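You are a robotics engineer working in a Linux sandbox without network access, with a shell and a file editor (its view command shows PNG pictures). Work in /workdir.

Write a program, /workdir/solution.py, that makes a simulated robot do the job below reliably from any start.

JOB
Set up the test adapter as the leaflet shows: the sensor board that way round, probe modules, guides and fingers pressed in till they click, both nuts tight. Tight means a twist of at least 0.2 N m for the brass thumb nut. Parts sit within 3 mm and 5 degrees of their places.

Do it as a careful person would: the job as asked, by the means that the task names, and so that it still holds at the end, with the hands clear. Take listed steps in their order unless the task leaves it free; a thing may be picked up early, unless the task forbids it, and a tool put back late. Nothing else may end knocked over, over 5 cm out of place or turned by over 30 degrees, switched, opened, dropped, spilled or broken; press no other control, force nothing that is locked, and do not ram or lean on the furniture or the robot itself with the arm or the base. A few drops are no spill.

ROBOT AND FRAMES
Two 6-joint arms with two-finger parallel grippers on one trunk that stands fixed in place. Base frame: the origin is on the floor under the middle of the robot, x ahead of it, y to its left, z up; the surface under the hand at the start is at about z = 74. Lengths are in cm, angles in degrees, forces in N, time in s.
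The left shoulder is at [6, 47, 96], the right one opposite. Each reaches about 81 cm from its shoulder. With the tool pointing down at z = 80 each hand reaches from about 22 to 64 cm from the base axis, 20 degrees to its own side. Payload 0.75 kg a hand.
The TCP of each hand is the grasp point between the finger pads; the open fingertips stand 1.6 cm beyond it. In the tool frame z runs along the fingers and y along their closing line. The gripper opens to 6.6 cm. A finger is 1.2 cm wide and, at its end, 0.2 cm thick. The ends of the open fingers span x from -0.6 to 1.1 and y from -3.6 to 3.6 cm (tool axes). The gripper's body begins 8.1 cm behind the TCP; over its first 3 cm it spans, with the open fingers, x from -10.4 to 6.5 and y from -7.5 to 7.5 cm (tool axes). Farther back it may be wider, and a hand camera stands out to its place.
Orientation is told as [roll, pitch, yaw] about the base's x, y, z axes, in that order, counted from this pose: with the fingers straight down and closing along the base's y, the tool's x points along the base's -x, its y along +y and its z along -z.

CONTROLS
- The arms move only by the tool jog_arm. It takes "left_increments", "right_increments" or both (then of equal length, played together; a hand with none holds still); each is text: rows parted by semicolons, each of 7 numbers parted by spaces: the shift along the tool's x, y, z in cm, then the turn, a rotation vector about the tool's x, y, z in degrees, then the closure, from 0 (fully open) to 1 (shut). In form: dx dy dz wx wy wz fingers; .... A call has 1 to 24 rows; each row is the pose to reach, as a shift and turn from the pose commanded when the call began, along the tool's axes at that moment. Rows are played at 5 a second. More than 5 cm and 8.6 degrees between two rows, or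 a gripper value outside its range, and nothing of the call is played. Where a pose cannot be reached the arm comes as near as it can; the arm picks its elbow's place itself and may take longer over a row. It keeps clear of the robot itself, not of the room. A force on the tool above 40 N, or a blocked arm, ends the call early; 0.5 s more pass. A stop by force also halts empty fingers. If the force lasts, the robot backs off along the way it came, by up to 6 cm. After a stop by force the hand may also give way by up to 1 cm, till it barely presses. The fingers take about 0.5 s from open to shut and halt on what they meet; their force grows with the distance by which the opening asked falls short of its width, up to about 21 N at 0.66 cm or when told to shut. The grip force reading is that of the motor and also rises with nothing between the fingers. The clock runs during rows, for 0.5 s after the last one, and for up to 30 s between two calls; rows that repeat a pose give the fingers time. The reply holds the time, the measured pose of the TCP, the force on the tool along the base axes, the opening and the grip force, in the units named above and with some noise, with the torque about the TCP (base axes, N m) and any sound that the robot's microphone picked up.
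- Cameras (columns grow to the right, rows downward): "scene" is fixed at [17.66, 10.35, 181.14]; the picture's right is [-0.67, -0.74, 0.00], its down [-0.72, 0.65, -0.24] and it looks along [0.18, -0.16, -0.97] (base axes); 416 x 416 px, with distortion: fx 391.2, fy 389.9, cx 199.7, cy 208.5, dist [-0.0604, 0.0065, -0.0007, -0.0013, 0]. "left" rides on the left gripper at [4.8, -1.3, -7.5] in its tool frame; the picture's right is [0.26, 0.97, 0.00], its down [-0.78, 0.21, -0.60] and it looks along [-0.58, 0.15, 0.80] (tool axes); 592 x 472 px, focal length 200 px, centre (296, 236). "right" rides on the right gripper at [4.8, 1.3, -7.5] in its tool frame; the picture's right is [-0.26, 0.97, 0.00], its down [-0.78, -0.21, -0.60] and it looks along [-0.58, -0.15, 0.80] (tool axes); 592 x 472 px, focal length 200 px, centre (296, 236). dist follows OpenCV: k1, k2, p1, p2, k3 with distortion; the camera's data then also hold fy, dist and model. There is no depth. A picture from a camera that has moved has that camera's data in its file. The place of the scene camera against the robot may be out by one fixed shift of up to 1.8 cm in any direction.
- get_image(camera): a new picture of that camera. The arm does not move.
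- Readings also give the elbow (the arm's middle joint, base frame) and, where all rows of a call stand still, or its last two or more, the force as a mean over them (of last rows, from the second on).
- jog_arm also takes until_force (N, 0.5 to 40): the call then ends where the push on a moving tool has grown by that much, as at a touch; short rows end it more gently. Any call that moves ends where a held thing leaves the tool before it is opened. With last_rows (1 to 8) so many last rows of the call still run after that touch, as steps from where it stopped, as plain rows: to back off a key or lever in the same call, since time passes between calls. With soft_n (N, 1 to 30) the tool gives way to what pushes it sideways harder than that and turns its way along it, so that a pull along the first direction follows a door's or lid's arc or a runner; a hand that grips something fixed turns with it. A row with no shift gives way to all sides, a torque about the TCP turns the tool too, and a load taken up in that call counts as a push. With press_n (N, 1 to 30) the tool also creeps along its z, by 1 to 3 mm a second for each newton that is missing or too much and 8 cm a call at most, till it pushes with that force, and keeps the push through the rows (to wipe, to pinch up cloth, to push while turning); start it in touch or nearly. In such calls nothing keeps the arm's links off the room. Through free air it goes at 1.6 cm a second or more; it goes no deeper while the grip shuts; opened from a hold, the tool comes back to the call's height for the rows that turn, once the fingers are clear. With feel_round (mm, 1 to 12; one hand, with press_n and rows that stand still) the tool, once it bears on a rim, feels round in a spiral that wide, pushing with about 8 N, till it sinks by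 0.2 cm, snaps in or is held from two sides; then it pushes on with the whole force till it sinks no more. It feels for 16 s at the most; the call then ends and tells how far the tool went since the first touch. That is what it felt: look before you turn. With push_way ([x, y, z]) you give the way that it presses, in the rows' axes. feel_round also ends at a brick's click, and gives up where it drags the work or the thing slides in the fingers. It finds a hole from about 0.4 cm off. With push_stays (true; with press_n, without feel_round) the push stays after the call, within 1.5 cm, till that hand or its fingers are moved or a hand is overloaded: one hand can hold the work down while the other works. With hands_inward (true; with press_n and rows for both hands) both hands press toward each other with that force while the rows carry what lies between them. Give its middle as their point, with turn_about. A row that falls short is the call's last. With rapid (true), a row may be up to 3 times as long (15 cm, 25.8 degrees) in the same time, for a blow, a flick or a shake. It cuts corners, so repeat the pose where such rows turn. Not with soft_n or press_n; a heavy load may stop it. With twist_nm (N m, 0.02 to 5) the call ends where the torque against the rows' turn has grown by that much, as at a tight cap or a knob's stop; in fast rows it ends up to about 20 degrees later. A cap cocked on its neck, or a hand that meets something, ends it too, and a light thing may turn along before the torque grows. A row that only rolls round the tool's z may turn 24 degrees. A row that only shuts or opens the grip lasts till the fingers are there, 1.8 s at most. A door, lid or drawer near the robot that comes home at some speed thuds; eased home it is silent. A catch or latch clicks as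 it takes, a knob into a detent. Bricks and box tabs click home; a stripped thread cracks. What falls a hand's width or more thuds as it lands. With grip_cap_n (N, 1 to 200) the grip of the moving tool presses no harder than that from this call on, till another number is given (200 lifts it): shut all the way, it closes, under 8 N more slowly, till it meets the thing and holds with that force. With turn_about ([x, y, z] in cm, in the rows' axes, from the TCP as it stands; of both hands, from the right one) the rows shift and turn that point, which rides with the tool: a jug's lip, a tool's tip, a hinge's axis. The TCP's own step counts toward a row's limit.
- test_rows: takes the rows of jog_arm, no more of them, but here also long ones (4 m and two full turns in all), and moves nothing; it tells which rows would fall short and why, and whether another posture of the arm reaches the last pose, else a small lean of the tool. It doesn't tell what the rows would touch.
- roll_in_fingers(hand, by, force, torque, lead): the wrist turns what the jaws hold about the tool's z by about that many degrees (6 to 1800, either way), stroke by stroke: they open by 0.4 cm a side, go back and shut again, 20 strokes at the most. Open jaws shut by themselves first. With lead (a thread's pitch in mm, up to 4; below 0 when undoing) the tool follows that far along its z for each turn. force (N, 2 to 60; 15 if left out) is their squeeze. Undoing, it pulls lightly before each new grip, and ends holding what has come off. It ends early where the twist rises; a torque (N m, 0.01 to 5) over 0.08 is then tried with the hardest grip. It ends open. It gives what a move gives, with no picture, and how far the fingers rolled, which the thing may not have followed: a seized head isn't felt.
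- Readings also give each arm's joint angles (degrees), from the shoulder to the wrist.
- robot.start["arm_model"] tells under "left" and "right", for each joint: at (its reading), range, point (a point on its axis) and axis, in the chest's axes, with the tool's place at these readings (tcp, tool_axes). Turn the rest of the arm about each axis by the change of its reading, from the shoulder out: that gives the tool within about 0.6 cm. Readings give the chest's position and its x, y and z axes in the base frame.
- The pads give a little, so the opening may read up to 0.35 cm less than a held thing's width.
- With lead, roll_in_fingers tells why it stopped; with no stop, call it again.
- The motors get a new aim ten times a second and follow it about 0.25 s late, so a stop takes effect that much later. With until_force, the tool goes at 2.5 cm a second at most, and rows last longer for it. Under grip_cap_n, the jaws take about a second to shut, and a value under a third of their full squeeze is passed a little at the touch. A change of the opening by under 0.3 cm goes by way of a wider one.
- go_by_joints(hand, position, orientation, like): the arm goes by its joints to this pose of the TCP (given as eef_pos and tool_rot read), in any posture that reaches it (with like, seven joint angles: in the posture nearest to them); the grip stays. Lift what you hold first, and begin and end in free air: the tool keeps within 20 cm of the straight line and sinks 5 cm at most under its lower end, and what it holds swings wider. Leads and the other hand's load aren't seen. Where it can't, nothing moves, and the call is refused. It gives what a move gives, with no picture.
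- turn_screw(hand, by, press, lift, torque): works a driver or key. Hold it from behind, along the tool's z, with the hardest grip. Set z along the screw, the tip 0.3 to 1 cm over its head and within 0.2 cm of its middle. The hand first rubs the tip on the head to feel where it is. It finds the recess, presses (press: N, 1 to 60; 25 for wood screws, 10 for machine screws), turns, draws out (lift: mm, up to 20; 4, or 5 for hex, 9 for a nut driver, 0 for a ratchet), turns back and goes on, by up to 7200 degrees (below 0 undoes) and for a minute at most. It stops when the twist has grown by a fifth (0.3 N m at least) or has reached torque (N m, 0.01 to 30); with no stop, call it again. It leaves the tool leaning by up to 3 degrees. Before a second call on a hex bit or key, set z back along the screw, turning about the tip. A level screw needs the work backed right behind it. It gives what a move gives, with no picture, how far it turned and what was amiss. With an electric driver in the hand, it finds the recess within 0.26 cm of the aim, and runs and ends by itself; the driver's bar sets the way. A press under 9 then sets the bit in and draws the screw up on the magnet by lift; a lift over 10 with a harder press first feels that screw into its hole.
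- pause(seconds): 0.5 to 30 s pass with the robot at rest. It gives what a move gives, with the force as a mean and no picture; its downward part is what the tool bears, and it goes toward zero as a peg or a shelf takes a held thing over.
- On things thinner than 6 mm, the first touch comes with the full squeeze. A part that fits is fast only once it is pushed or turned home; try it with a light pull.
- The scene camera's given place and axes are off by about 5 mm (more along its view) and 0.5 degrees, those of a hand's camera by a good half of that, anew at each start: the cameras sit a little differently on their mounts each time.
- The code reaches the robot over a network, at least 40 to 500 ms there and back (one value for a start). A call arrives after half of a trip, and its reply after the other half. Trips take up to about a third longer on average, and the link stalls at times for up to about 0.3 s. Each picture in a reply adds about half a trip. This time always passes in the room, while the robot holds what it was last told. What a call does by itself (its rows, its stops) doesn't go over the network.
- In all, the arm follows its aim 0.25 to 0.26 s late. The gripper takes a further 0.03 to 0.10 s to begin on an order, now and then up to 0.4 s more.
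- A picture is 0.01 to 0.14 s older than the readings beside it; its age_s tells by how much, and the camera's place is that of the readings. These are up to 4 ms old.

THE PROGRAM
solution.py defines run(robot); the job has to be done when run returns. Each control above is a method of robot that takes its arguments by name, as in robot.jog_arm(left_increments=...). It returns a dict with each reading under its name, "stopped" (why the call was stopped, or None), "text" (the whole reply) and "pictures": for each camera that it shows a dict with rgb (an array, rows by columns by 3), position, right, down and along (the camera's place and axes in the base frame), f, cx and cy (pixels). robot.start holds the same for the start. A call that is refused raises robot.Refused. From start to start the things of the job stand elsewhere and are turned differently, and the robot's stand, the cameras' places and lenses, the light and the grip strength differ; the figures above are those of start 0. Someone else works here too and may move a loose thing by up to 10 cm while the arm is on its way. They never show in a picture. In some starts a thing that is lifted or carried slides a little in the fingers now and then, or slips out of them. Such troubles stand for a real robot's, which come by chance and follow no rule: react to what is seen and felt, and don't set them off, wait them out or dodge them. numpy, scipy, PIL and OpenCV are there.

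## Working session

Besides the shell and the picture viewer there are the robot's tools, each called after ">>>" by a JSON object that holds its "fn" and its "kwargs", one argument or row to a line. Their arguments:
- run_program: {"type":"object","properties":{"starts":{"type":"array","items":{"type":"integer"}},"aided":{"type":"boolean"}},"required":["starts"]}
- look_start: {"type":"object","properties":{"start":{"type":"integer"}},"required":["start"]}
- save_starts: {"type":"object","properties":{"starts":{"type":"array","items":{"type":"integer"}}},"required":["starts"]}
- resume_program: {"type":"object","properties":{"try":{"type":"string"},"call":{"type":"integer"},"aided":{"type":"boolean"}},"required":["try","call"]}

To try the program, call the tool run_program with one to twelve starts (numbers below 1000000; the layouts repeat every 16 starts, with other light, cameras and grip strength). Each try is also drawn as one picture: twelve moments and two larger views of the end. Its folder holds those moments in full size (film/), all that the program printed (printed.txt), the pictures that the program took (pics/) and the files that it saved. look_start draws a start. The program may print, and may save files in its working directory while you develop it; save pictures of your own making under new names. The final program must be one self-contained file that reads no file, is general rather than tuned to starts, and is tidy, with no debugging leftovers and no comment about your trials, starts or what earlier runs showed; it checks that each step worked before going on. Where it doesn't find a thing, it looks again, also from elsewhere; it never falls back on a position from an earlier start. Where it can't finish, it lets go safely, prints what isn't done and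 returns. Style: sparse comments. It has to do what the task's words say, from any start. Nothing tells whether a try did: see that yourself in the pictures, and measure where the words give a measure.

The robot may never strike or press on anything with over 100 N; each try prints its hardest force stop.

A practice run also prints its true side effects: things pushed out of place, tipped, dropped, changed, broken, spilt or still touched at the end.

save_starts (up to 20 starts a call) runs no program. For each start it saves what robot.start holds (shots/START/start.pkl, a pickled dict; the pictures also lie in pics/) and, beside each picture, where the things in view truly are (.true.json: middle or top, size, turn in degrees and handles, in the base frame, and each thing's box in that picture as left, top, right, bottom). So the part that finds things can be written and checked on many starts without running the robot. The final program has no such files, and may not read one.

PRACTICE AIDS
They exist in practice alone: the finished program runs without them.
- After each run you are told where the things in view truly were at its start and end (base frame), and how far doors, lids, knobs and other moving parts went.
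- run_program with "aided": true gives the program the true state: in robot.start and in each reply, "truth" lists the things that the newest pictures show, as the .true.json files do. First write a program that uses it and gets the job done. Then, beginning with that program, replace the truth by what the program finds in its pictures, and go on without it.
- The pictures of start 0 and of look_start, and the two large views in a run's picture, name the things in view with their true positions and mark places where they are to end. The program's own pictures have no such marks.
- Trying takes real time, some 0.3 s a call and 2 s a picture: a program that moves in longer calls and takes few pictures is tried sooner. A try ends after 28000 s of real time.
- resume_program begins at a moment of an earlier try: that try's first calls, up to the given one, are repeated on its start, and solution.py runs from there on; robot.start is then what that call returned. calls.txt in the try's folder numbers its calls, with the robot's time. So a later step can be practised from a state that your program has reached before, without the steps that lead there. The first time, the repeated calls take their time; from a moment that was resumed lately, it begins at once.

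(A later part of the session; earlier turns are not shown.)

View /workdir/v/a.png

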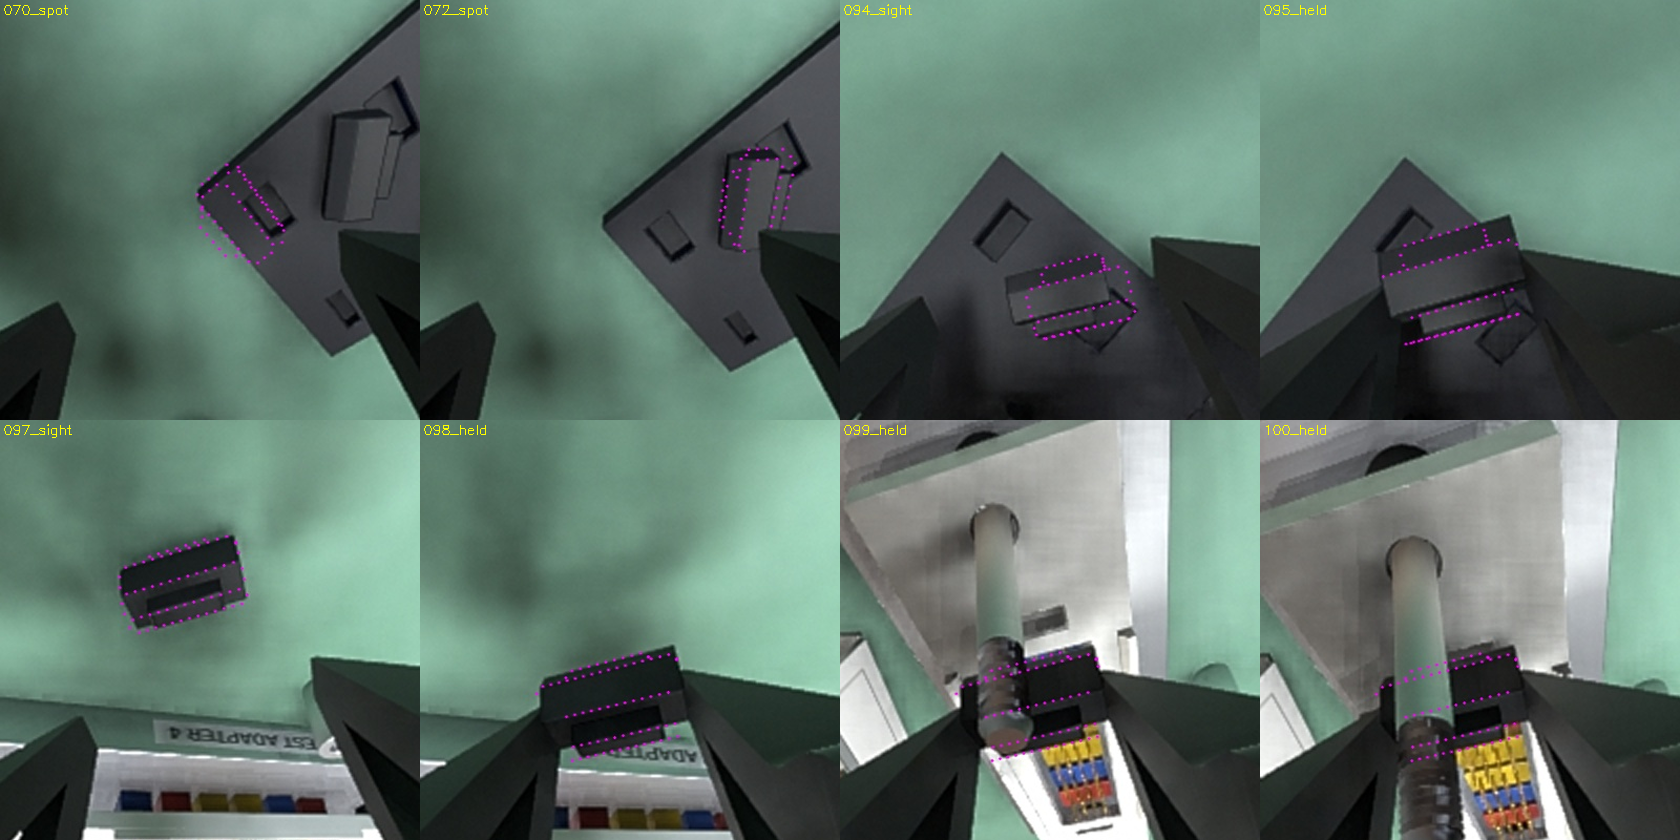

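```bash
cd /workdir && ls && wc -l src/*.py && cat exp.py && cat solution.py && cat harness.py
```

```text
aims.py
build.py
calib.py
collect.py
crops.py
dev.py
e1.py
e10.py
e11.py
e12.py
e13.py
e14.py
e15.py
e16.py
e17.py
e18.py
e19.py
e2.py
e20.py
e21.py
e22.py
e3.py
e4.py
e5.py
e6.py
e7.py
e8.py
e9.py
ed.py
exp.py
exp_mod1.py
expbase.py
fric.pkl
harness.py
kdata.pkl
kin.py
ld.py
mod.sh
mont.py
o.sh
ortho.py
pics
pics.py
probe_lib.py
refit.py
replay.py
rig0.pkl
runs
scenes.pkl
sec.sh
seen.py
shots
sm.sh
solution.py
solution_046.py
solution_dev.py
spotlib.py
spots.py
src
src_035
src_038
src_039
src_041
src_043
src_050
src_052
src_054
src_old
start0
t1.py
t10.py
t11.py
t12.py
t13.py
t14.py
t15.py
t16.py
t17.py
t18.py
t19.py
t2.py
t20.py
t21.py
t22.py
t23.py
t24.py
t25.py
t26.py
t27.py
t28.py
t29.py
t3.py
t30.py
t31.py
t32.py
t33.py
t34.py
t35.py
t36.py
t37.py
t38.py
t39.py
t4.py
t40.py
t41.py
t42.py
t43.py
t44.py
t45.py
t46.py
t47.py
t48.py
t49.py
t5.py
t50.py
t51.py
t52.py
t53.py
t54.py
t55.py
t56.py
t57.py
t58.py
t59.py
t6.py
t60.py
t61.py
t62.py
t63.py
t64.py
t65.py
t66.py
t67.py
t68.py
t7.py
t8.py
t9.py
v
   145 src/a_geom.py
   290 src/b_vision.py
   124 src/b_wcolour.py
   351 src/c_arm.py
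    88 src/d_parts.py
   281 src/e_plan.py
   356 src/f_bench.py
   267 src/g_hands.py
   397 src/h_job.py
  2299 total
def run(robot): drive(robot,upto=0)
for _n in ('harness','exp'): exec(compile(open('/workdir/%s.py'%_n).read(),'/workdir/%s.py'%_n,'exec'))
import glob,pickle,time,builtins,sys,traceback,os
for _f in sorted(glob.glob('/workdir/src/*.py')): exec(compile(open(_f).read(),_f,'exec'))
np.set_printoptions(precision=2,suppress=True,linewidth=190)
class Spy:
    def __init__(s,robot):
        s.robot=robot; s.truth=None; s.seen={}; s.start=robot.start; s.Refused=robot.Refused; s.n=0; s.f=open('log.pkl','wb'); s.t=robot.start.get('t',0)
        pickle.dump(('start',{},dict(robot.start)),s.f)
    def __getattr__(s,name):
        fn=getattr(s.robot,name)
        def call(**kw):
            try: r=fn(**kw)
            except s.Refused as e:
                pickle.dump((name,kw,{'refused':str(e)}),s.f); say('REFUSED',name,str(e)[:200]); raise
            s.n+=1; s.t=r.get('t',s.t); s.truth=r.get('truth') or s.truth; s.seen.update({(t['name'],tuple(t['centre'])):t for t in r.get('truth') or []}); pickle.dump((name,kw,dict(r)),s.f); s.f.flush()
            extra=[l for l in r['text'].split('\n') if l and 'joints allow' not in l and 'stops so far' not in l and not l.startswith(('t:','left_','right_','chest','truth','{')) and name!='get_image']
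            if extra or r['stopped']: say('   <<',s.n,name,r['stopped'],' | '.join(extra)[:260])
            return r
        return call
_out=None
def say(*a):
    global _out
    if _out is None: _out=open('out.txt','w')
    print(*a,file=_out); _out.flush()
_k=[0]
def snap(tag,view,items=(),others=()):
    loc=sys._getframe(1).f_locals
    if tag in('sight','held','examine','nut'):
        th=loc['hold'].thing if tag=='held' else loc.get('main') or loc.get('thing') or loc['nut']
        with open('obs.log','ab') as f: pickle.dump((loc['self'].robot.n,tag,th.kind.name,view.pose.copy(),items[0][1].copy(),np.packbits(view.free),loc['self'].active.pose),f)
    im=cv2.resize(view.rgb[:,:,::-1],None,fx=2,fy=2,interpolation=cv2.INTER_CUBIC)
    for k,(shape,T) in enumerate(items):
        if not (shape.lines or shape.rings): continue
        p,t,w=visible_edges(view,shape,T,others,pitch=4)
        for u in (view.project(apply(T,p))+0.5)*2-0.5:
            cv2.circle(im,(int(round(u[0]*16)),int(round(u[1]*16))),12,[(255,0,255),(0,255,255),(0,0,255),(255,255,0)][k%4],-1,cv2.LINE_AA,4)
    os.makedirs('s',exist_ok=True); cv2.imwrite('s/%03d_%s.jpg'%(_k[0],tag),im); _k[0]+=1
    return '#%d'%(_k[0]-1)
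def grasp(tip,heading,tilt,spin=0):
    R=leaning(heading,tilt,spin); return frame(np.array(tip,float)-R@TIP,R)
class _P(pickle.Pickler):
    def persistent_id(s,o): return 'robot' if isinstance(o,Spy) else None
class _U(pickle.Unpickler):
    def persistent_load(s,p): return s.robot
    def find_class(s,m,n): return globals()[n] if n in globals() and isinstance(globals()[n],type) and not m.startswith('numpy') else super().find_class(m,n)
import types
_mod=types.ModuleType('devsol'); sys.modules['devsol']=_mod
def save(robot,tag,state):
    for k,v in list(globals().items()):
        if isinstance(v,type) and v.__module__ in ('builtins',globals().get('__name__'),'devsol') and k==v.__name__ and k not in dir(builtins): v.__module__='devsol'; setattr(_mod,k,v)
    with open('ck_%s.pkl'%tag,'wb') as f: _P(f).dump(state)
    say('CHECKPOINT',tag,'call',robot.n,'t',robot.t)
def load(robot,run,tag):
    u=_U(open('/workdir/runs/%s/ck_%s.pkl'%(run,tag),'rb')); u.robot=robot; return u.load()
def dbg(*a):
    a=[x for x in a if x is not None and x is not False]
    if a: say(*a)
def drive(robot,upto=99,resume=None,skip=(),go_on=False):
    """dev run: survey + seats, with a checkpoint after each"""
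    robot=Spy(robot); t0=time.time()
    try:
        if resume:
            job,seats=load(robot,*resume); fresh=sum(leaflet_steps(),[])
            for s,f in zip(seats,fresh): s.__dict__.update({k:v for k,v in f.__dict__.items() if k not in('thing','filled')})
            job.__dict__.setdefault('misses',[]); job.__dict__.setdefault('unheard',0)
            for a in job.arms: a.take(robot.start if 'left_width' in robot.start else robot.pause(seconds=.5))
        else:
            job,seats=Job(robot),sum(leaflet_steps(),[]); job.survey(); audit(robot,job); save(robot,'survey',(job,seats))
        for k,seat in enumerate(seats[:upto]):
            if k in skip or seat.thing and seat.thing.done: continue
            try: job.install(seat)
            except Halt as e:
                if not (go_on and seat.way=='click' and seat.kind is not GUIDE): raise
                say('STOPPED',e); job.withdraw()
            job.secure(seats); save(robot,'s%d'%k,(job,seats)); say('cpu %.0f wall %.0f'%(time.process_time(),time.time()-t0))
    except Halt as e: say('STOPPED',e); print('STOPPED',e)
    job.withdraw(); say('END calls',robot.n)
def _pid(s,o):
    if isinstance(o,Spy): return 'robot'
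    if isinstance(o,Kind): return 'K'+o.name
    if isinstance(o,Rest):
        for k in _kinds().values():
            if o in k.rests: return 'R%d%s'%(k.rests.index(o),k.name)
def _kinds(): return {k.name:k for k in globals().values() if isinstance(k,Kind)}
_P.persistent_id=_pid
_U.persistent_load=lambda s,p: s.robot if p=='robot' else _kinds()[p[1:]] if p[0]=='K' else _kinds()[p[2:]].rests[int(p[1])]
View.__getstate__=lambda s:{k:v for k,v in s.__dict__.items() if k not in('field','tones','shades','light')}
_NAMES={'guide':'board guide','short sleeve':'short black','tall sleeve':'tall silver','nut':'thumb nut','white finger':'white pressure','orange finger':'orange pressure','carrier':'board carrier','bar':'bridge bar'}
def truth(robot,kind):
    T=[t for t in getattr(robot,'truth',None) or [] if _NAMES.get(kind.name,kind.name) in t['name']]
    return 'TRUE '+' '.join('%s y%.0f t%s'%(t['centre'],t.get('yaw',0),t.get('tilt')) for t in T) if T else None
def dropping(p,seed,kinds=None):
    """dev: lets parts fall out of the fingers somewhere on their first carry"""
    rng=np.random.default_rng(seed); go=Bench.go; seen=set()
    def patched(self,arm,T):
        h=self.hold
        if h and h.arm is arm and id(h.thing) not in seen:
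            seen.add(id(h.thing))
            if rng.random()<(.8 if h.thing.kind in TOPS else .12 if "module" in h.thing.kind.name else p) and (kinds is None or h.thing.kind in kinds):
                def follow(path,width=None):
                    del arm.follow
                    k=int(rng.random()*len(path)); arm.follow(path[:k+1]); say('DROP',h.thing.kind.name,'at',h.place[:3,3])
                    arm.fingers(arm.width+.8,4); arm.fingers(0,4); raise Halt('dropped on purpose')
                arm.follow=follow
        return go(self,arm,T)
    Bench.go=patched
def audit(robot,job):
    T={}
    for t in (robot.start.get('truth') or []): T[t['name'],tuple(t['centre'])]=t
    for t in getattr(robot,'seen',{}).values(): T[t['name'],tuple(t['centre'])]=t
    out=[]
    for th in job.things:
        c=[np.array(t['centre']) for t in T.values() if _NAMES.get(th.kind.name,th.kind.name) in t['name']]
        if c: out.append('%s %.1f'%(th.kind.name[:5],min(norm((p-apply(th.pose,skin(th.kind.shape).mean(0)*[0,0,1]))[:2]) for p in c)))
    say('AUDIT',len(job.things),', '.join(out))
```

```bash
cd /workdir && cat src/d_parts.py src/e_plan.py
```

```text
# ----------------------------------------------------------------- the parts
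# Each frame has x across the thing, y along it to the left, and z = 0 at the face it rests on.

STUD, STUD_TOP = 9.5, 8.4
SHORT, PLATE, TALL, BRIDGE = 1.8, 0.8, 3.0, 1.0


def base_shape():
    shape = Shape().box((0, 0), (8.97, 22.92), -2.2, 0, foot=0, sides=0.4)
    for k in range(6):
        shape.rect((0, (2.5 - k) * 1.9), (2.01, 1.23), 0, 0.7)
    for i in (-1, 1):
        shape.drum((0, i * STUD), 0.395, 0, 6.5, top=0, foot=0.5).drum((0, i * STUD), 0.36, 6.5, STUD_TOP, foot=0)
        shape.box((0, i * 12.57), (2.38, 2.2), -2.2, -1.7, foot=0, sides=0)
    return shape


def module_shape():
    shape = Shape().box((0, 0), (2.59, 1.49), 0, 1.39, top=0.5).box((0, 0), (1.8, 1.0), -0.67, 0, top=0)
    return shape.solid((0, 0), (1.6, 0.6), 1.39, 2.5)


def guide_shape():
    shape = Shape().solid((0, 0), (3.2, 1.2), 0, 1.06).solid((0, 0), (3.2, 0.46), 0, 1.6)
    shape.box((0, 0), (2.0, 0.6), -0.6, 0, top=0)
    outline = [(-0.6, 0), (-0.6, 1.06), (-0.23, 1.6), (0.23, 1.6), (0.6, 1.06), (0.6, 0)]
    for k, (y, z) in enumerate(outline):
        shape.line((-1.6, y, z), (1.6, y, z), 1.0 if z < 0.5 else 0.6)
        for x in (-1.6, 1.6):
            shape.line((x, y, z), (x, *outline[k - 1]))
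    return shape


def sleeve_shape(height):
    return Shape().drum((0, 0), 0.88, 0, height).ring((0, 0), 0.455, height, 0.6)


def nut_shape():
    shape = Shape().drum((0, 0), 1.25, 0.4, 1.4).drum((0, 0), 0.75, 0, 0.4, top=0, sides=0.4, foot=0.4)
    return shape.ring((0, 0), 0.42, 1.4, 0.6).ring((0, 0), 0.42, 0, 0.6)


def carrier_shape():
    shape = Shape().box((0, 0), (5.57, 21.6), 0, PLATE, foot=0.6).rect((0, 0), (3.08, 11.58), PLATE)
    shape.boxes.clear()
    for i in (-1, 1):
        shape.solid((0, i * 8.28), (5.6, 5.04), 0, PLATE).solid((i * 2.17, 0), (1.26, 12.0), 0, PLATE)
        shape.rect((0, i * 6.83), (2.05, 0.7), PLATE).ring((0, i * STUD), 0.46, PLATE)
        shape.line((i * 2.81, -6.1, 1.25), (i * 2.81, 6.1, 1.25), 0.4).solid((i * 2.6, 0), (0.4, 12.3), PLATE, 1.2)
    return shape


def board_shape():
    shape = Shape().box((0, 0), (4.6, 12.4), 0, 0.16, foot=0.3, sides=0)
    return shape.box((0, 0), (2.39, 3.0), 0.16, 1.56, foot=0.6).box((0, -5.42), (3.17, 0.79), 0.16, 1.16)


def bridge_shape():
    shape = Shape().box((0, 0), (3.6, 21.6), 0, BRIDGE, foot=0.6)
    for y, radius in ((-STUD, 0.43), (-4.2, 0.32), (0, 0.32), (4.2, 0.32), (STUD, 0.43)):
        shape.ring((0, y), radius, BRIDGE)
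    return shape


def pin_shape(length):
    shape = Shape().drum((0, 0), 0.78, 0, 1.4, foot=0.7).drum((0, 0), 0.28, 0.55 - length, 0, top=0, foot=0)
    return shape.drum((0, 0), 0.1, -length, 0.55 - length, top=0, sides=2.0, foot=1.0, flare=0.18)


def tray_shape():
    return Shape().box((0, 0), (9.97, 17.95), 0, 1.2, foot=0.6)


def block_shape():
    return Shape().box((0, 0), (5.0, 12.0), 0, 4.2, foot=0.6)


def rack_shape():
    return Shape().solid((0, -4.5), (23, 1.2), 0, 0.9).solid((0, 4.5), (23, 1.2), 0, 0.9).solid((0, 0), (1.2, 9), 0, 0.9)


def leaflet_shape():
    shape, outline = Shape().solid((0.35, 0), (0.7, 42), 0, 29.7), ((0, -21, 0), (0, 21, 0), (0, 21, 29.7), (0, -21, 29.7))
    for k in range(4):
        shape.line(outline[k], outline[k - 1])
    return shape


# ------------------------------------------------------------ grips and room

PAD = np.array([0.5, 0.0, 1.3])
TIP_CORNERS = np.array([(-0.6, 0.0, 1.66), (1.1, 0.0, 1.66)])
HEELS, TRUNK = np.array([(-11.5, 0.0, -13.7), (0.0, 0.0, -HAND)]), 20.5


def hull(points):
    return np.asarray(points), np.unique(ConvexHull(points).equations.round(5), axis=0)


FINGER = [hull(np.vstack([corners((-0.6, 1.1), (0, 0.22), (1.66,)), corners((-2.8, 2.5), (0.4, 2.95), (-4.3, -5.9))])),
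          hull(SLIDE)]
BODY = [hull(corners(*span)) for span in (
    ((-2.3, 2.1), (-7.6, 7.6), (-9.9, -7.3)), ((2.0, 6.6), (0.1, 2.9), (-9.4, -6.8)),
    ((-4.0, 3.2), (-3.4, 3.4), (-23.0, -9.8)), ((-11.5, -4.0), (-2.5, 2.5), (-13.7, -9.3)))]


def skin(shape):
    """Points on the edges and faces of a shape's solids."""
    if not hasattr(shape, 'skin'):
        points = []
        for low, high in shape.boxes:
            for axis in range(3):
                for step in (0.2, 0.7):
                    spans = [np.linspace(a, b, int((b - a) / step) + 2) if (k == axis) == (step < 0.5) else (a, b)
                             for k, (a, b) in enumerate(zip(low, high))]
                    points.append(corners(*spans))
        for x, y, z0, z1, r in shape.drums:
            turn = np.linspace(0, 2 * np.pi, int(r * 20) + 4)
            points += [np.c_[x + r * np.cos(turn), y + r * np.sin(turn), np.full(len(turn), z)]
                       for z in np.linspace(z0, z1, int((z1 - z0) / 0.35) + 2)]
        shape.skin = np.vstack(points)
    return shape.skin


def distance_to(shape, points):
    nearest = np.full(len(points), np.inf)
    for low, high in shape.boxes:
        nearest = np.minimum(nearest, np.maximum(low - points, points - high).max(1))
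    for x, y, z0, z1, r in shape.drums:
        aside = np.hypot(points[:, 0] - x, points[:, 1] - y) - r
        nearest = np.minimum(nearest, np.max([aside, z0 - points[:, 2], points[:, 2] - z1], 0))
    return nearest


class Room:
    """The solids of some things and the table, to keep the hand clear of."""

    def __init__(self, placed):
        self.placed = placed
        self.points = np.vstack([np.zeros((1, 3))] + [apply(T, skin(shape)) for shape, T in placed])

    def clearance(self, side, T, width):
        """How far the fingers and the hand's body are from the nearest solid."""
        local = apply(inv(T), self.points)
        local = local[(np.abs(local[:, 1]) < 10) & (np.abs(local[:, 0] + 2.5) < 11.5) & (local[:, 2] < 4)]
        near = local[(np.abs(local[:, 0]) < 4) & (local[:, 2] > -9)]
        near[:, 1] = np.abs(near[:, 1]) - width / 2
        back = local[local[:, 2] < -4] * [1, -1 if side == 'left' else 1, 1]
        fingers, body = (min([3.0] + [(points @ faces[:, :3].T + faces[:, 3]).max(1).min() for _, faces in hulls
                                      if len(points)]) for points, hulls in ((near, FINGER), (back, BODY)))
        tips = apply(T, np.vstack([on_finger(FINGER[0][0], width, sign) for sign in (-1, 1)]))
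        for shape, pose in self.placed:
            if norm(pose[:2, 3] - T[:2, 3]) < 16:
                fingers = min(fingers, distance_to(shape, apply(inv(pose), tips)).min())
        mirrored = np.vstack([points for points, _ in BODY]) * [1, -1 if side == 'left' else 1, 1]
        return min(fingers, tips[:, 2].min() - TABLE), min(body, apply(T, mirrored)[:, 2].min() - TABLE)

    def distance(self, shape, T):
        """How far a shape at that pose is from the nearest solid."""
        near = self.points[np.abs(self.points - T[:3, 3]).max(1) < np.abs(skin(shape)).max() * 1.5 + 5]
        return min(5.0, distance_to(shape, apply(inv(T), near)).min()) if len(near) else 5.0


class Grip:
    """A way to hold a thing: the tool's pose in the thing's frame, and the width between the pads.

    A canted grip leans across the fingers too, to reach farther; level is the same grip without that.
    In a rough grip the thing may turn any way.
    """

    def __init__(self, point, floor, heading, tilt, width, cost, back=0.0, cant=0):
        R = rot(rz(heading)[:, 0] * cant) @ leaning(heading, tilt)
        place = point - (R @ PAD + back * rz(heading)[:, 0])[:2]
        self.pose = frame(np.r_[place, floor - abs(cant) / 55 - (TIP_CORNERS @ R.T)[:, 2].min()], R)
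        self.heading, self.tilt, self.width, self.cant = heading, tilt, width, cant
        self.cost, self.cornered, self.rough = cost + (tilt / 45) ** 4 + abs(cant) / 8, heading % 90 != 0, False
        self.level = Grip(point, floor, heading, tilt, width, cost, back) if cant else self


def grips(floor, heading, width, cost=0.0, point=(0.0, 0.0), back=0.0, tilts=range(15, 56, 4), cant=0):
    """Grips at all tilts; floor is the height of the fingers' lowest corner."""
    return [Grip(np.array(point), floor, heading, tilt, width, cost, back, cant) for tilt in tilts]


def rough_grips(shape, rest):
    """Grips from all sides and at all heights, on a thing that lies in that way."""
    points, found = apply(rest.pose, skin(shape)), []
    for floor in np.arange(0.15, max(points[:, 2].max() - 1.0, 0.2), 1.3):
        for heading in range(0, 360, 12):
            width = 2 * np.abs(points[points[:, 2] > floor] @ rz(heading)[:, 1]).max()
            for cant in (0, -14, 14) if width < OPEN - 1 else ():
                found += grips(floor + abs(cant) * (1 + width / 2) / 55, heading, width, floor, tilts=range(7, 64, 8), cant=cant)
    for grip in found:
        grip.pose, grip.rough, grip.level = inv(rest.pose) @ grip.pose, True, grip
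    return found


def strain(arm, T):
    """How awkward a pose is for the arm; endless where it is out of reach."""
    if not 20 < norm(wrist_of(arm.side, T)) < 62.5 or np.hypot(*apply(T, HEELS)[:, :2].T).min() < TRUNK:
        return np.inf
    q = arm.joints(T)
    margin = np.minimum(q - LIMITS[:, 0], LIMITS[:, 1] - q).min()
    if margin < 0:
        return np.inf
    return (max(0, 40 - q[2]) / 10) ** 2 + (max(0, 20 - abs(q[4])) / 10) ** 2 + max(0, 1 - margin / 5) \
        + (q[3] / 130) ** 2 + (q[5] / 170) ** 2


def tightness(fingers, body):
    if fingers < -0.1 or body < 0.3:
        return np.inf
    return 4 * max(0, 0.3 - fingers) + 15 * max(0, -fingers) + 2 * max(0, 1.2 - body) ** 2


def stance(arm, turns, pose, grip, room, spare, rise, bound=np.inf, pivot=0.0):
    """The cheapest tool pose for this grip on a thing at that pose, with its cost; the thing may pivot that much."""
    poses = [pose @ turn @ grip.pose for turn in turns]
    best = bound, None
    for cost, T in sorted(((strain(arm, T), T) for T in poses), key=lambda option: option[0]):
        if cost >= best[0]:
            break
        cost = max(cost, strain(arm, shifted(T, rise * UP)))
        cost += min(2.0, strain(arm, T @ frame(PAD, ry(pivot)) @ frame(-PAD))) if pivot else 0
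        cost += tightness(*room.clearance(arm.side, T, grip.width + spare)) if cost < best[0] else 0
        best = (cost, T) if cost < best[0] else best
    return best if best[1] is not None else (np.inf, None)


# --------------------------------------------------------- kinds and their seats

class Rest:
    """A way for a thing to lie; pose leads from a level frame on its support to the thing's own."""

    def __init__(self, pose, spots, grips, span, steady=True):
        self.pose, self.spots, self.grips, self.span, self.steady = pose, spots, grips, span, steady


class Kind:
    """A sort of part: its shape, the turns that leave it the same, and the ways it can lie, upright first."""

    def __init__(self, name, shape, spots, grips=(), turns=(0, 180), steady=True):
        self.name, self.shape, self.turns = name, shape, [frame(turn=rz(angle)) for angle in turns]
        self.round, self.foot = len(turns) > 2, -skin(shape)[:, 2].min()
        span = 0 if self.round else 360 // len(turns)
        self.rests = [Rest(frame(self.foot * UP), [(colour, points + self.foot * UP, weight)
                                                   for colour, points, weight in spots], grips, span, steady)]

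    def fallen(self, colour, size, turns, details=None):
        """Adds the ways in which a small part of that body size may lie after a fall; details colour its other solids."""
        self.paint = list(zip((colour,) + (details or 2 * (colour,)), solids(self.shape)))
        for turn in turns:
            middle = turn @ (0, 0, size[2] / 2)
            pose = frame(np.r_[-middle[:2], -(skin(self.shape) @ turn.T)[:, 2].min()], turn)
            extent, height = np.abs(turn @ size), middle[2] + pose[2, 3]
            inverted, own = turn[2, 2] < -0.5, []
            for heading in (0, 90, 180, 270):
                endwise = abs(rz(heading)[:, 1] @ turn[:, 2]) > 0.5
                width = np.ptp(skin(self.shape)[:, 2]) if endwise else np.abs(rz(heading)[:, 1]) @ extent
                if not (endwise and self.round):
                    own += grips(max(0.12, height - 0.8), heading, width, 2.0 * endwise,
                                 tilts=range(-15, 35, 12) if endwise else range(-50, 56, 7))
            for grip in own:
                grip.pose = inv(pose) @ grip.pose
            self.rests.append(Rest(pose, blob(colour, extent[:2], height), own,
                                   0 if inverted and self.round else 180 if inverted else 360, not inverted))
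        return self


class Thing:
    """A part on the table; astray tells that it isn't where pose says, and fumbles how often it got away from a grip."""

    def __init__(self, kind, pose, holder=None):
        self.kind, self.pose, self.holder, self.rest = kind, pose, holder, kind.rests[0]
        self.astray, self.done, self.fumbles = False, False, 0


def blob(colour, size, z):
    """The coloured spots of a small part."""
    around = rim((0, 0), np.add(size, 1.7), z)
    return [(colour, patch((0, 0), np.multiply(size, 0.85), z), 2.0), (colour, around, -1.0), ('mat', around, 0.5)]


def slab(colour, size, z, inner=None):
    """The coloured spots of a large part."""
    inner = patch((0, 0), size, z, (3, 10)) if inner is None else inner
    return [(colour, inner, 2.0), ('mat', rim((0, 0), np.add(size, 2.2), z / 2, 24), 1.5),
            ('mat', rim((0, 0), np.subtract(size, 1.3), z, 24), -1.0)]


ROUND = range(-180, 180, 12)
ON_SIDE, ON_END, INVERTED = rx(90), ry(90), rx(180)
POCKETS = corners((-2.9, 2.9), (7.2, 2.4, -2.4, -7.2), (1.2,))
STANDS = corners((0,), (4.5, 0, -4.5), (4.2,))

LEAFLET = Kind('leaflet', leaflet_shape(), [
    ('white', patch((2.5, 0), (3, 40), 0, (3, 16)), 2.0), ('mat', patch((-1.2, 0), (0, 40), 0, (1, 16)), 1.5),
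    ('mat', corners((1.0,), (-24, -23, 23, 24), (0,)), 0.7)], turns=(0,))
BASE = Kind('base', base_shape(), [('grey', patch((0, 0), (9, 23), 0, (4, 10)), 2.0),
                                   ('mat', rim((0, 0), np.array([11.5, 25.5]), -1, 24), 1.5)])
TRAY = Kind('tray', tray_shape(), slab('black', (10, 18), 1.2, np.vstack([
    patch((0, 0), (0, 18), 1.2, (1, 8)), patch((0, 0), (10, 14.4), 1.2, (4, 3))])))
STAND = Kind('finger stand', block_shape(), slab('black', (5.8, 12.8), 4.0, corners((-1.8, 1.8), range(-5, 6, 2), (3.6,)))
             + [('black', STANDS + 1.3 * UP, -0.4)])
RACK = Kind('plate rack', rack_shape(), [
    ('black', corners((-4.6, -3.6, 3.8, 4.8), (-4.8, -4.2, 4.2, 4.8), (0.9,)), 2.0),
    ('black', corners((-4.6, -3.6, 3.8, 4.8), (-5.7, -3.3, 3.3, 5.7), (0.9,)), -1.0)])
CARRIER = Kind('carrier', carrier_shape(), slab('white', (5.6, 21.6), PLATE, np.vstack([
    corners((-1.9, 0, 1.9), (-10, -8.3, -6.6, 6.6, 8.3, 10), (PLATE,)), corners((-2.2, 2.2), range(-4, 5, 2), (PLATE,))]))
    + [('white', patch((0, 0), (0, 10), 0.4, (1, 5)), -0.7)],
    grips(0.1, 0, 5.04, point=(0, 8.28)) + grips(0.1, 0, 5.04, point=(0, -8.28)))
BOARD = Kind('sensor board', board_shape(), [
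    ('green', corners((-1.5, 0, 1.5), (-3.7, -2.5, 2.3, 3.8, 5.3), (0.16,)), 2.0),
    ('green', rim((0, 0), np.array([6.2, 14]), 0), -1.0), ('white', patch((0, 0), (2, 2.6), 1.5, (2, 2)), 0.5),
    ('blue', patch((0, -5.4), (3, 0), 1, (3, 1)), 1.0)],
    sum((grips(0.4, heading + half, width, cost) for half in (0, 180)
         for heading, width, cost in ((0, 3.0, 0), (90, 2.4, 0), (38.6, 3.84, 0.5), (-38.6, 3.84, 0.5))), []), (0,))
BAR = Kind('bar', bridge_shape(), slab('brown', (3.6, 21.6), BRIDGE),
           sum((grips(0.1, 90, 3.6, 0.3 * s, (0, -s)) for s in (0, 2, 3, 4, 6)), [])
           + sum((grips(0.1, 90, 3.7, tilts=range(-15, 46, 10), cant=cant) for cant in (0, -7, 7, -13, 13, -19, 19)), []))
MODULE_GRIPS = grips(1.6, 0, 0.6, back=-0.1) + grips(1.6, 90, 1.6, 2.5, back=-0.2) \
    + grips(1.6, 64, 1.7, 1.5, back=-0.2) + grips(1.6, -64, 1.7, 1.5, back=-0.2)
RED, BLUE, YELLOW = (Kind(colour + ' probe module', module_shape(), blob(colour, (2.6, 1.5), 0.7), MODULE_GRIPS)
                     .fallen(colour, (2.6, 1.5, 1.4), (ON_SIDE, ON_END, INVERTED), ('black', None))
                     for colour in ('red', 'blue', 'yellow'))
GUIDE = Kind('guide', guide_shape(), blob('black', (3.2, 1.2), 0.7), grips(0.15, 0, 1.2) + grips(0.2, 90, 3.2)
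             + grips(0.15, 69.6, 3.39, 0.5) + grips(0.15, -69.6, 3.39, 0.5)).fallen('black', (3.2, 1.2, 1.2), (ON_SIDE, ON_END))
SHORT_SLEEVE = Kind('short sleeve', sleeve_shape(SHORT), blob('black', (1.7, 1.7), 0.9), grips(0.4, 0, 1.76),
                    ROUND).fallen('black', (1.76, 1.76, SHORT), (ON_SIDE,))
TALL_SLEEVE = Kind('tall sleeve', sleeve_shape(TALL), [
    ('grey', rim((0, 0), np.full(2, 1.1), TALL, 8), 2.0), ('grey', rim((0, 0), np.full(2, 3.4), TALL), -1.0),
    ('mat', rim((0, 0), np.full(2, 4.4), 1.5), 0.5)], grips(1.3, 0, 1.76), ROUND).fallen('grey', (1.76, 1.76, TALL), (ON_SIDE,))
NUT = Kind('nut', nut_shape(), blob('yellow', (2.3, 2.3), 0.9), grips(0.3, 0, 2.5), ROUND) \
    .fallen('yellow', (2.5, 2.5, 1.4), (ON_SIDE, INVERTED))
WHITE_PIN, ORANGE_PIN = (Kind(name + ' finger', pin_shape(length), blob(colour, (1.5, 1.5), 0.9), grips(0.25, 0, 1.6), ROUND, False)
                         .fallen(colour, (1.6, 1.6, 1.4), (ON_SIDE, INVERTED))
                         for name, colour, length in (('white', 'grey', 3.8), ('orange', 'orange', 2.4)))


class Seat:
    """A part's place on the base plate.

    The part may first touch at entry above it, is led down by reach from there, and is in its hole once it
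    has sunk by depth. The fingers need room down to release above the seat. Host is the part that has the
    hole. The hand aims by beyond past the hole's middle, and still pushes with keep while the fingers open.
    """

    def __init__(self, kind, y, z, way, entry, reach, depth, release=0.0, host=None, beyond=0.0, keep=3.5):
        self.kind, self.pose, self.way, self.host = kind, frame((0, y, z)), way, host
        self.entry, self.reach, self.depth, self.release = entry, reach, depth, release
        self.beyond, self.keep, self.thing, self.filled, self.strokes = beyond, keep, None, False, []


def leaflet_steps():
    deck, top = SHORT + PLATE, SHORT + PLATE + TALL + BRIDGE
    return [
        [Seat(kind, (2.5 - k) * 1.9, 0, 'click', 0.7, 0.1, 0.22, beyond=0.13, keep=-1.5)
         for k, kind in enumerate((RED, BLUE, YELLOW, YELLOW, RED, BLUE))],
        [Seat(SHORT_SLEEVE, y, 0, 'slip_on', STUD_TOP, 0.6, 0.35, 0.1) for y in (-STUD, STUD)],
        [Seat(CARRIER, 0, SHORT, 'span', STUD_TOP - SHORT, 0.5, 0.3, 0.3)],
        [Seat(GUIDE, y, deck, 'click', 0.6, 0.1, 0.22, host=CARRIER) for y in (-6.83, 6.83)],
        [Seat(BOARD, 0, deck, 'slip_on', 1.15, 0.6, 0.35, host=CARRIER)],
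        [Seat(TALL_SLEEVE, y, deck, 'slip_on', STUD_TOP - deck, 0.6, 0.35, 0.1) for y in (-STUD, STUD)],
        [Seat(BAR, 0, top - BRIDGE, 'span', STUD_TOP - top + BRIDGE, 0.5, 0.3, 0.3)],
        [Seat(NUT, y, top, 'slip_on', STUD_TOP - top, 0.6, 0.3, 0.8) for y in (-STUD, STUD)],
        [Seat(kind, y, top, 'click', kind.foot, 0.6, 0.4, host=BAR)
         for kind, y in ((WHITE_PIN, 4.2), (ORANGE_PIN, 0), (WHITE_PIN, -4.2))]]
```

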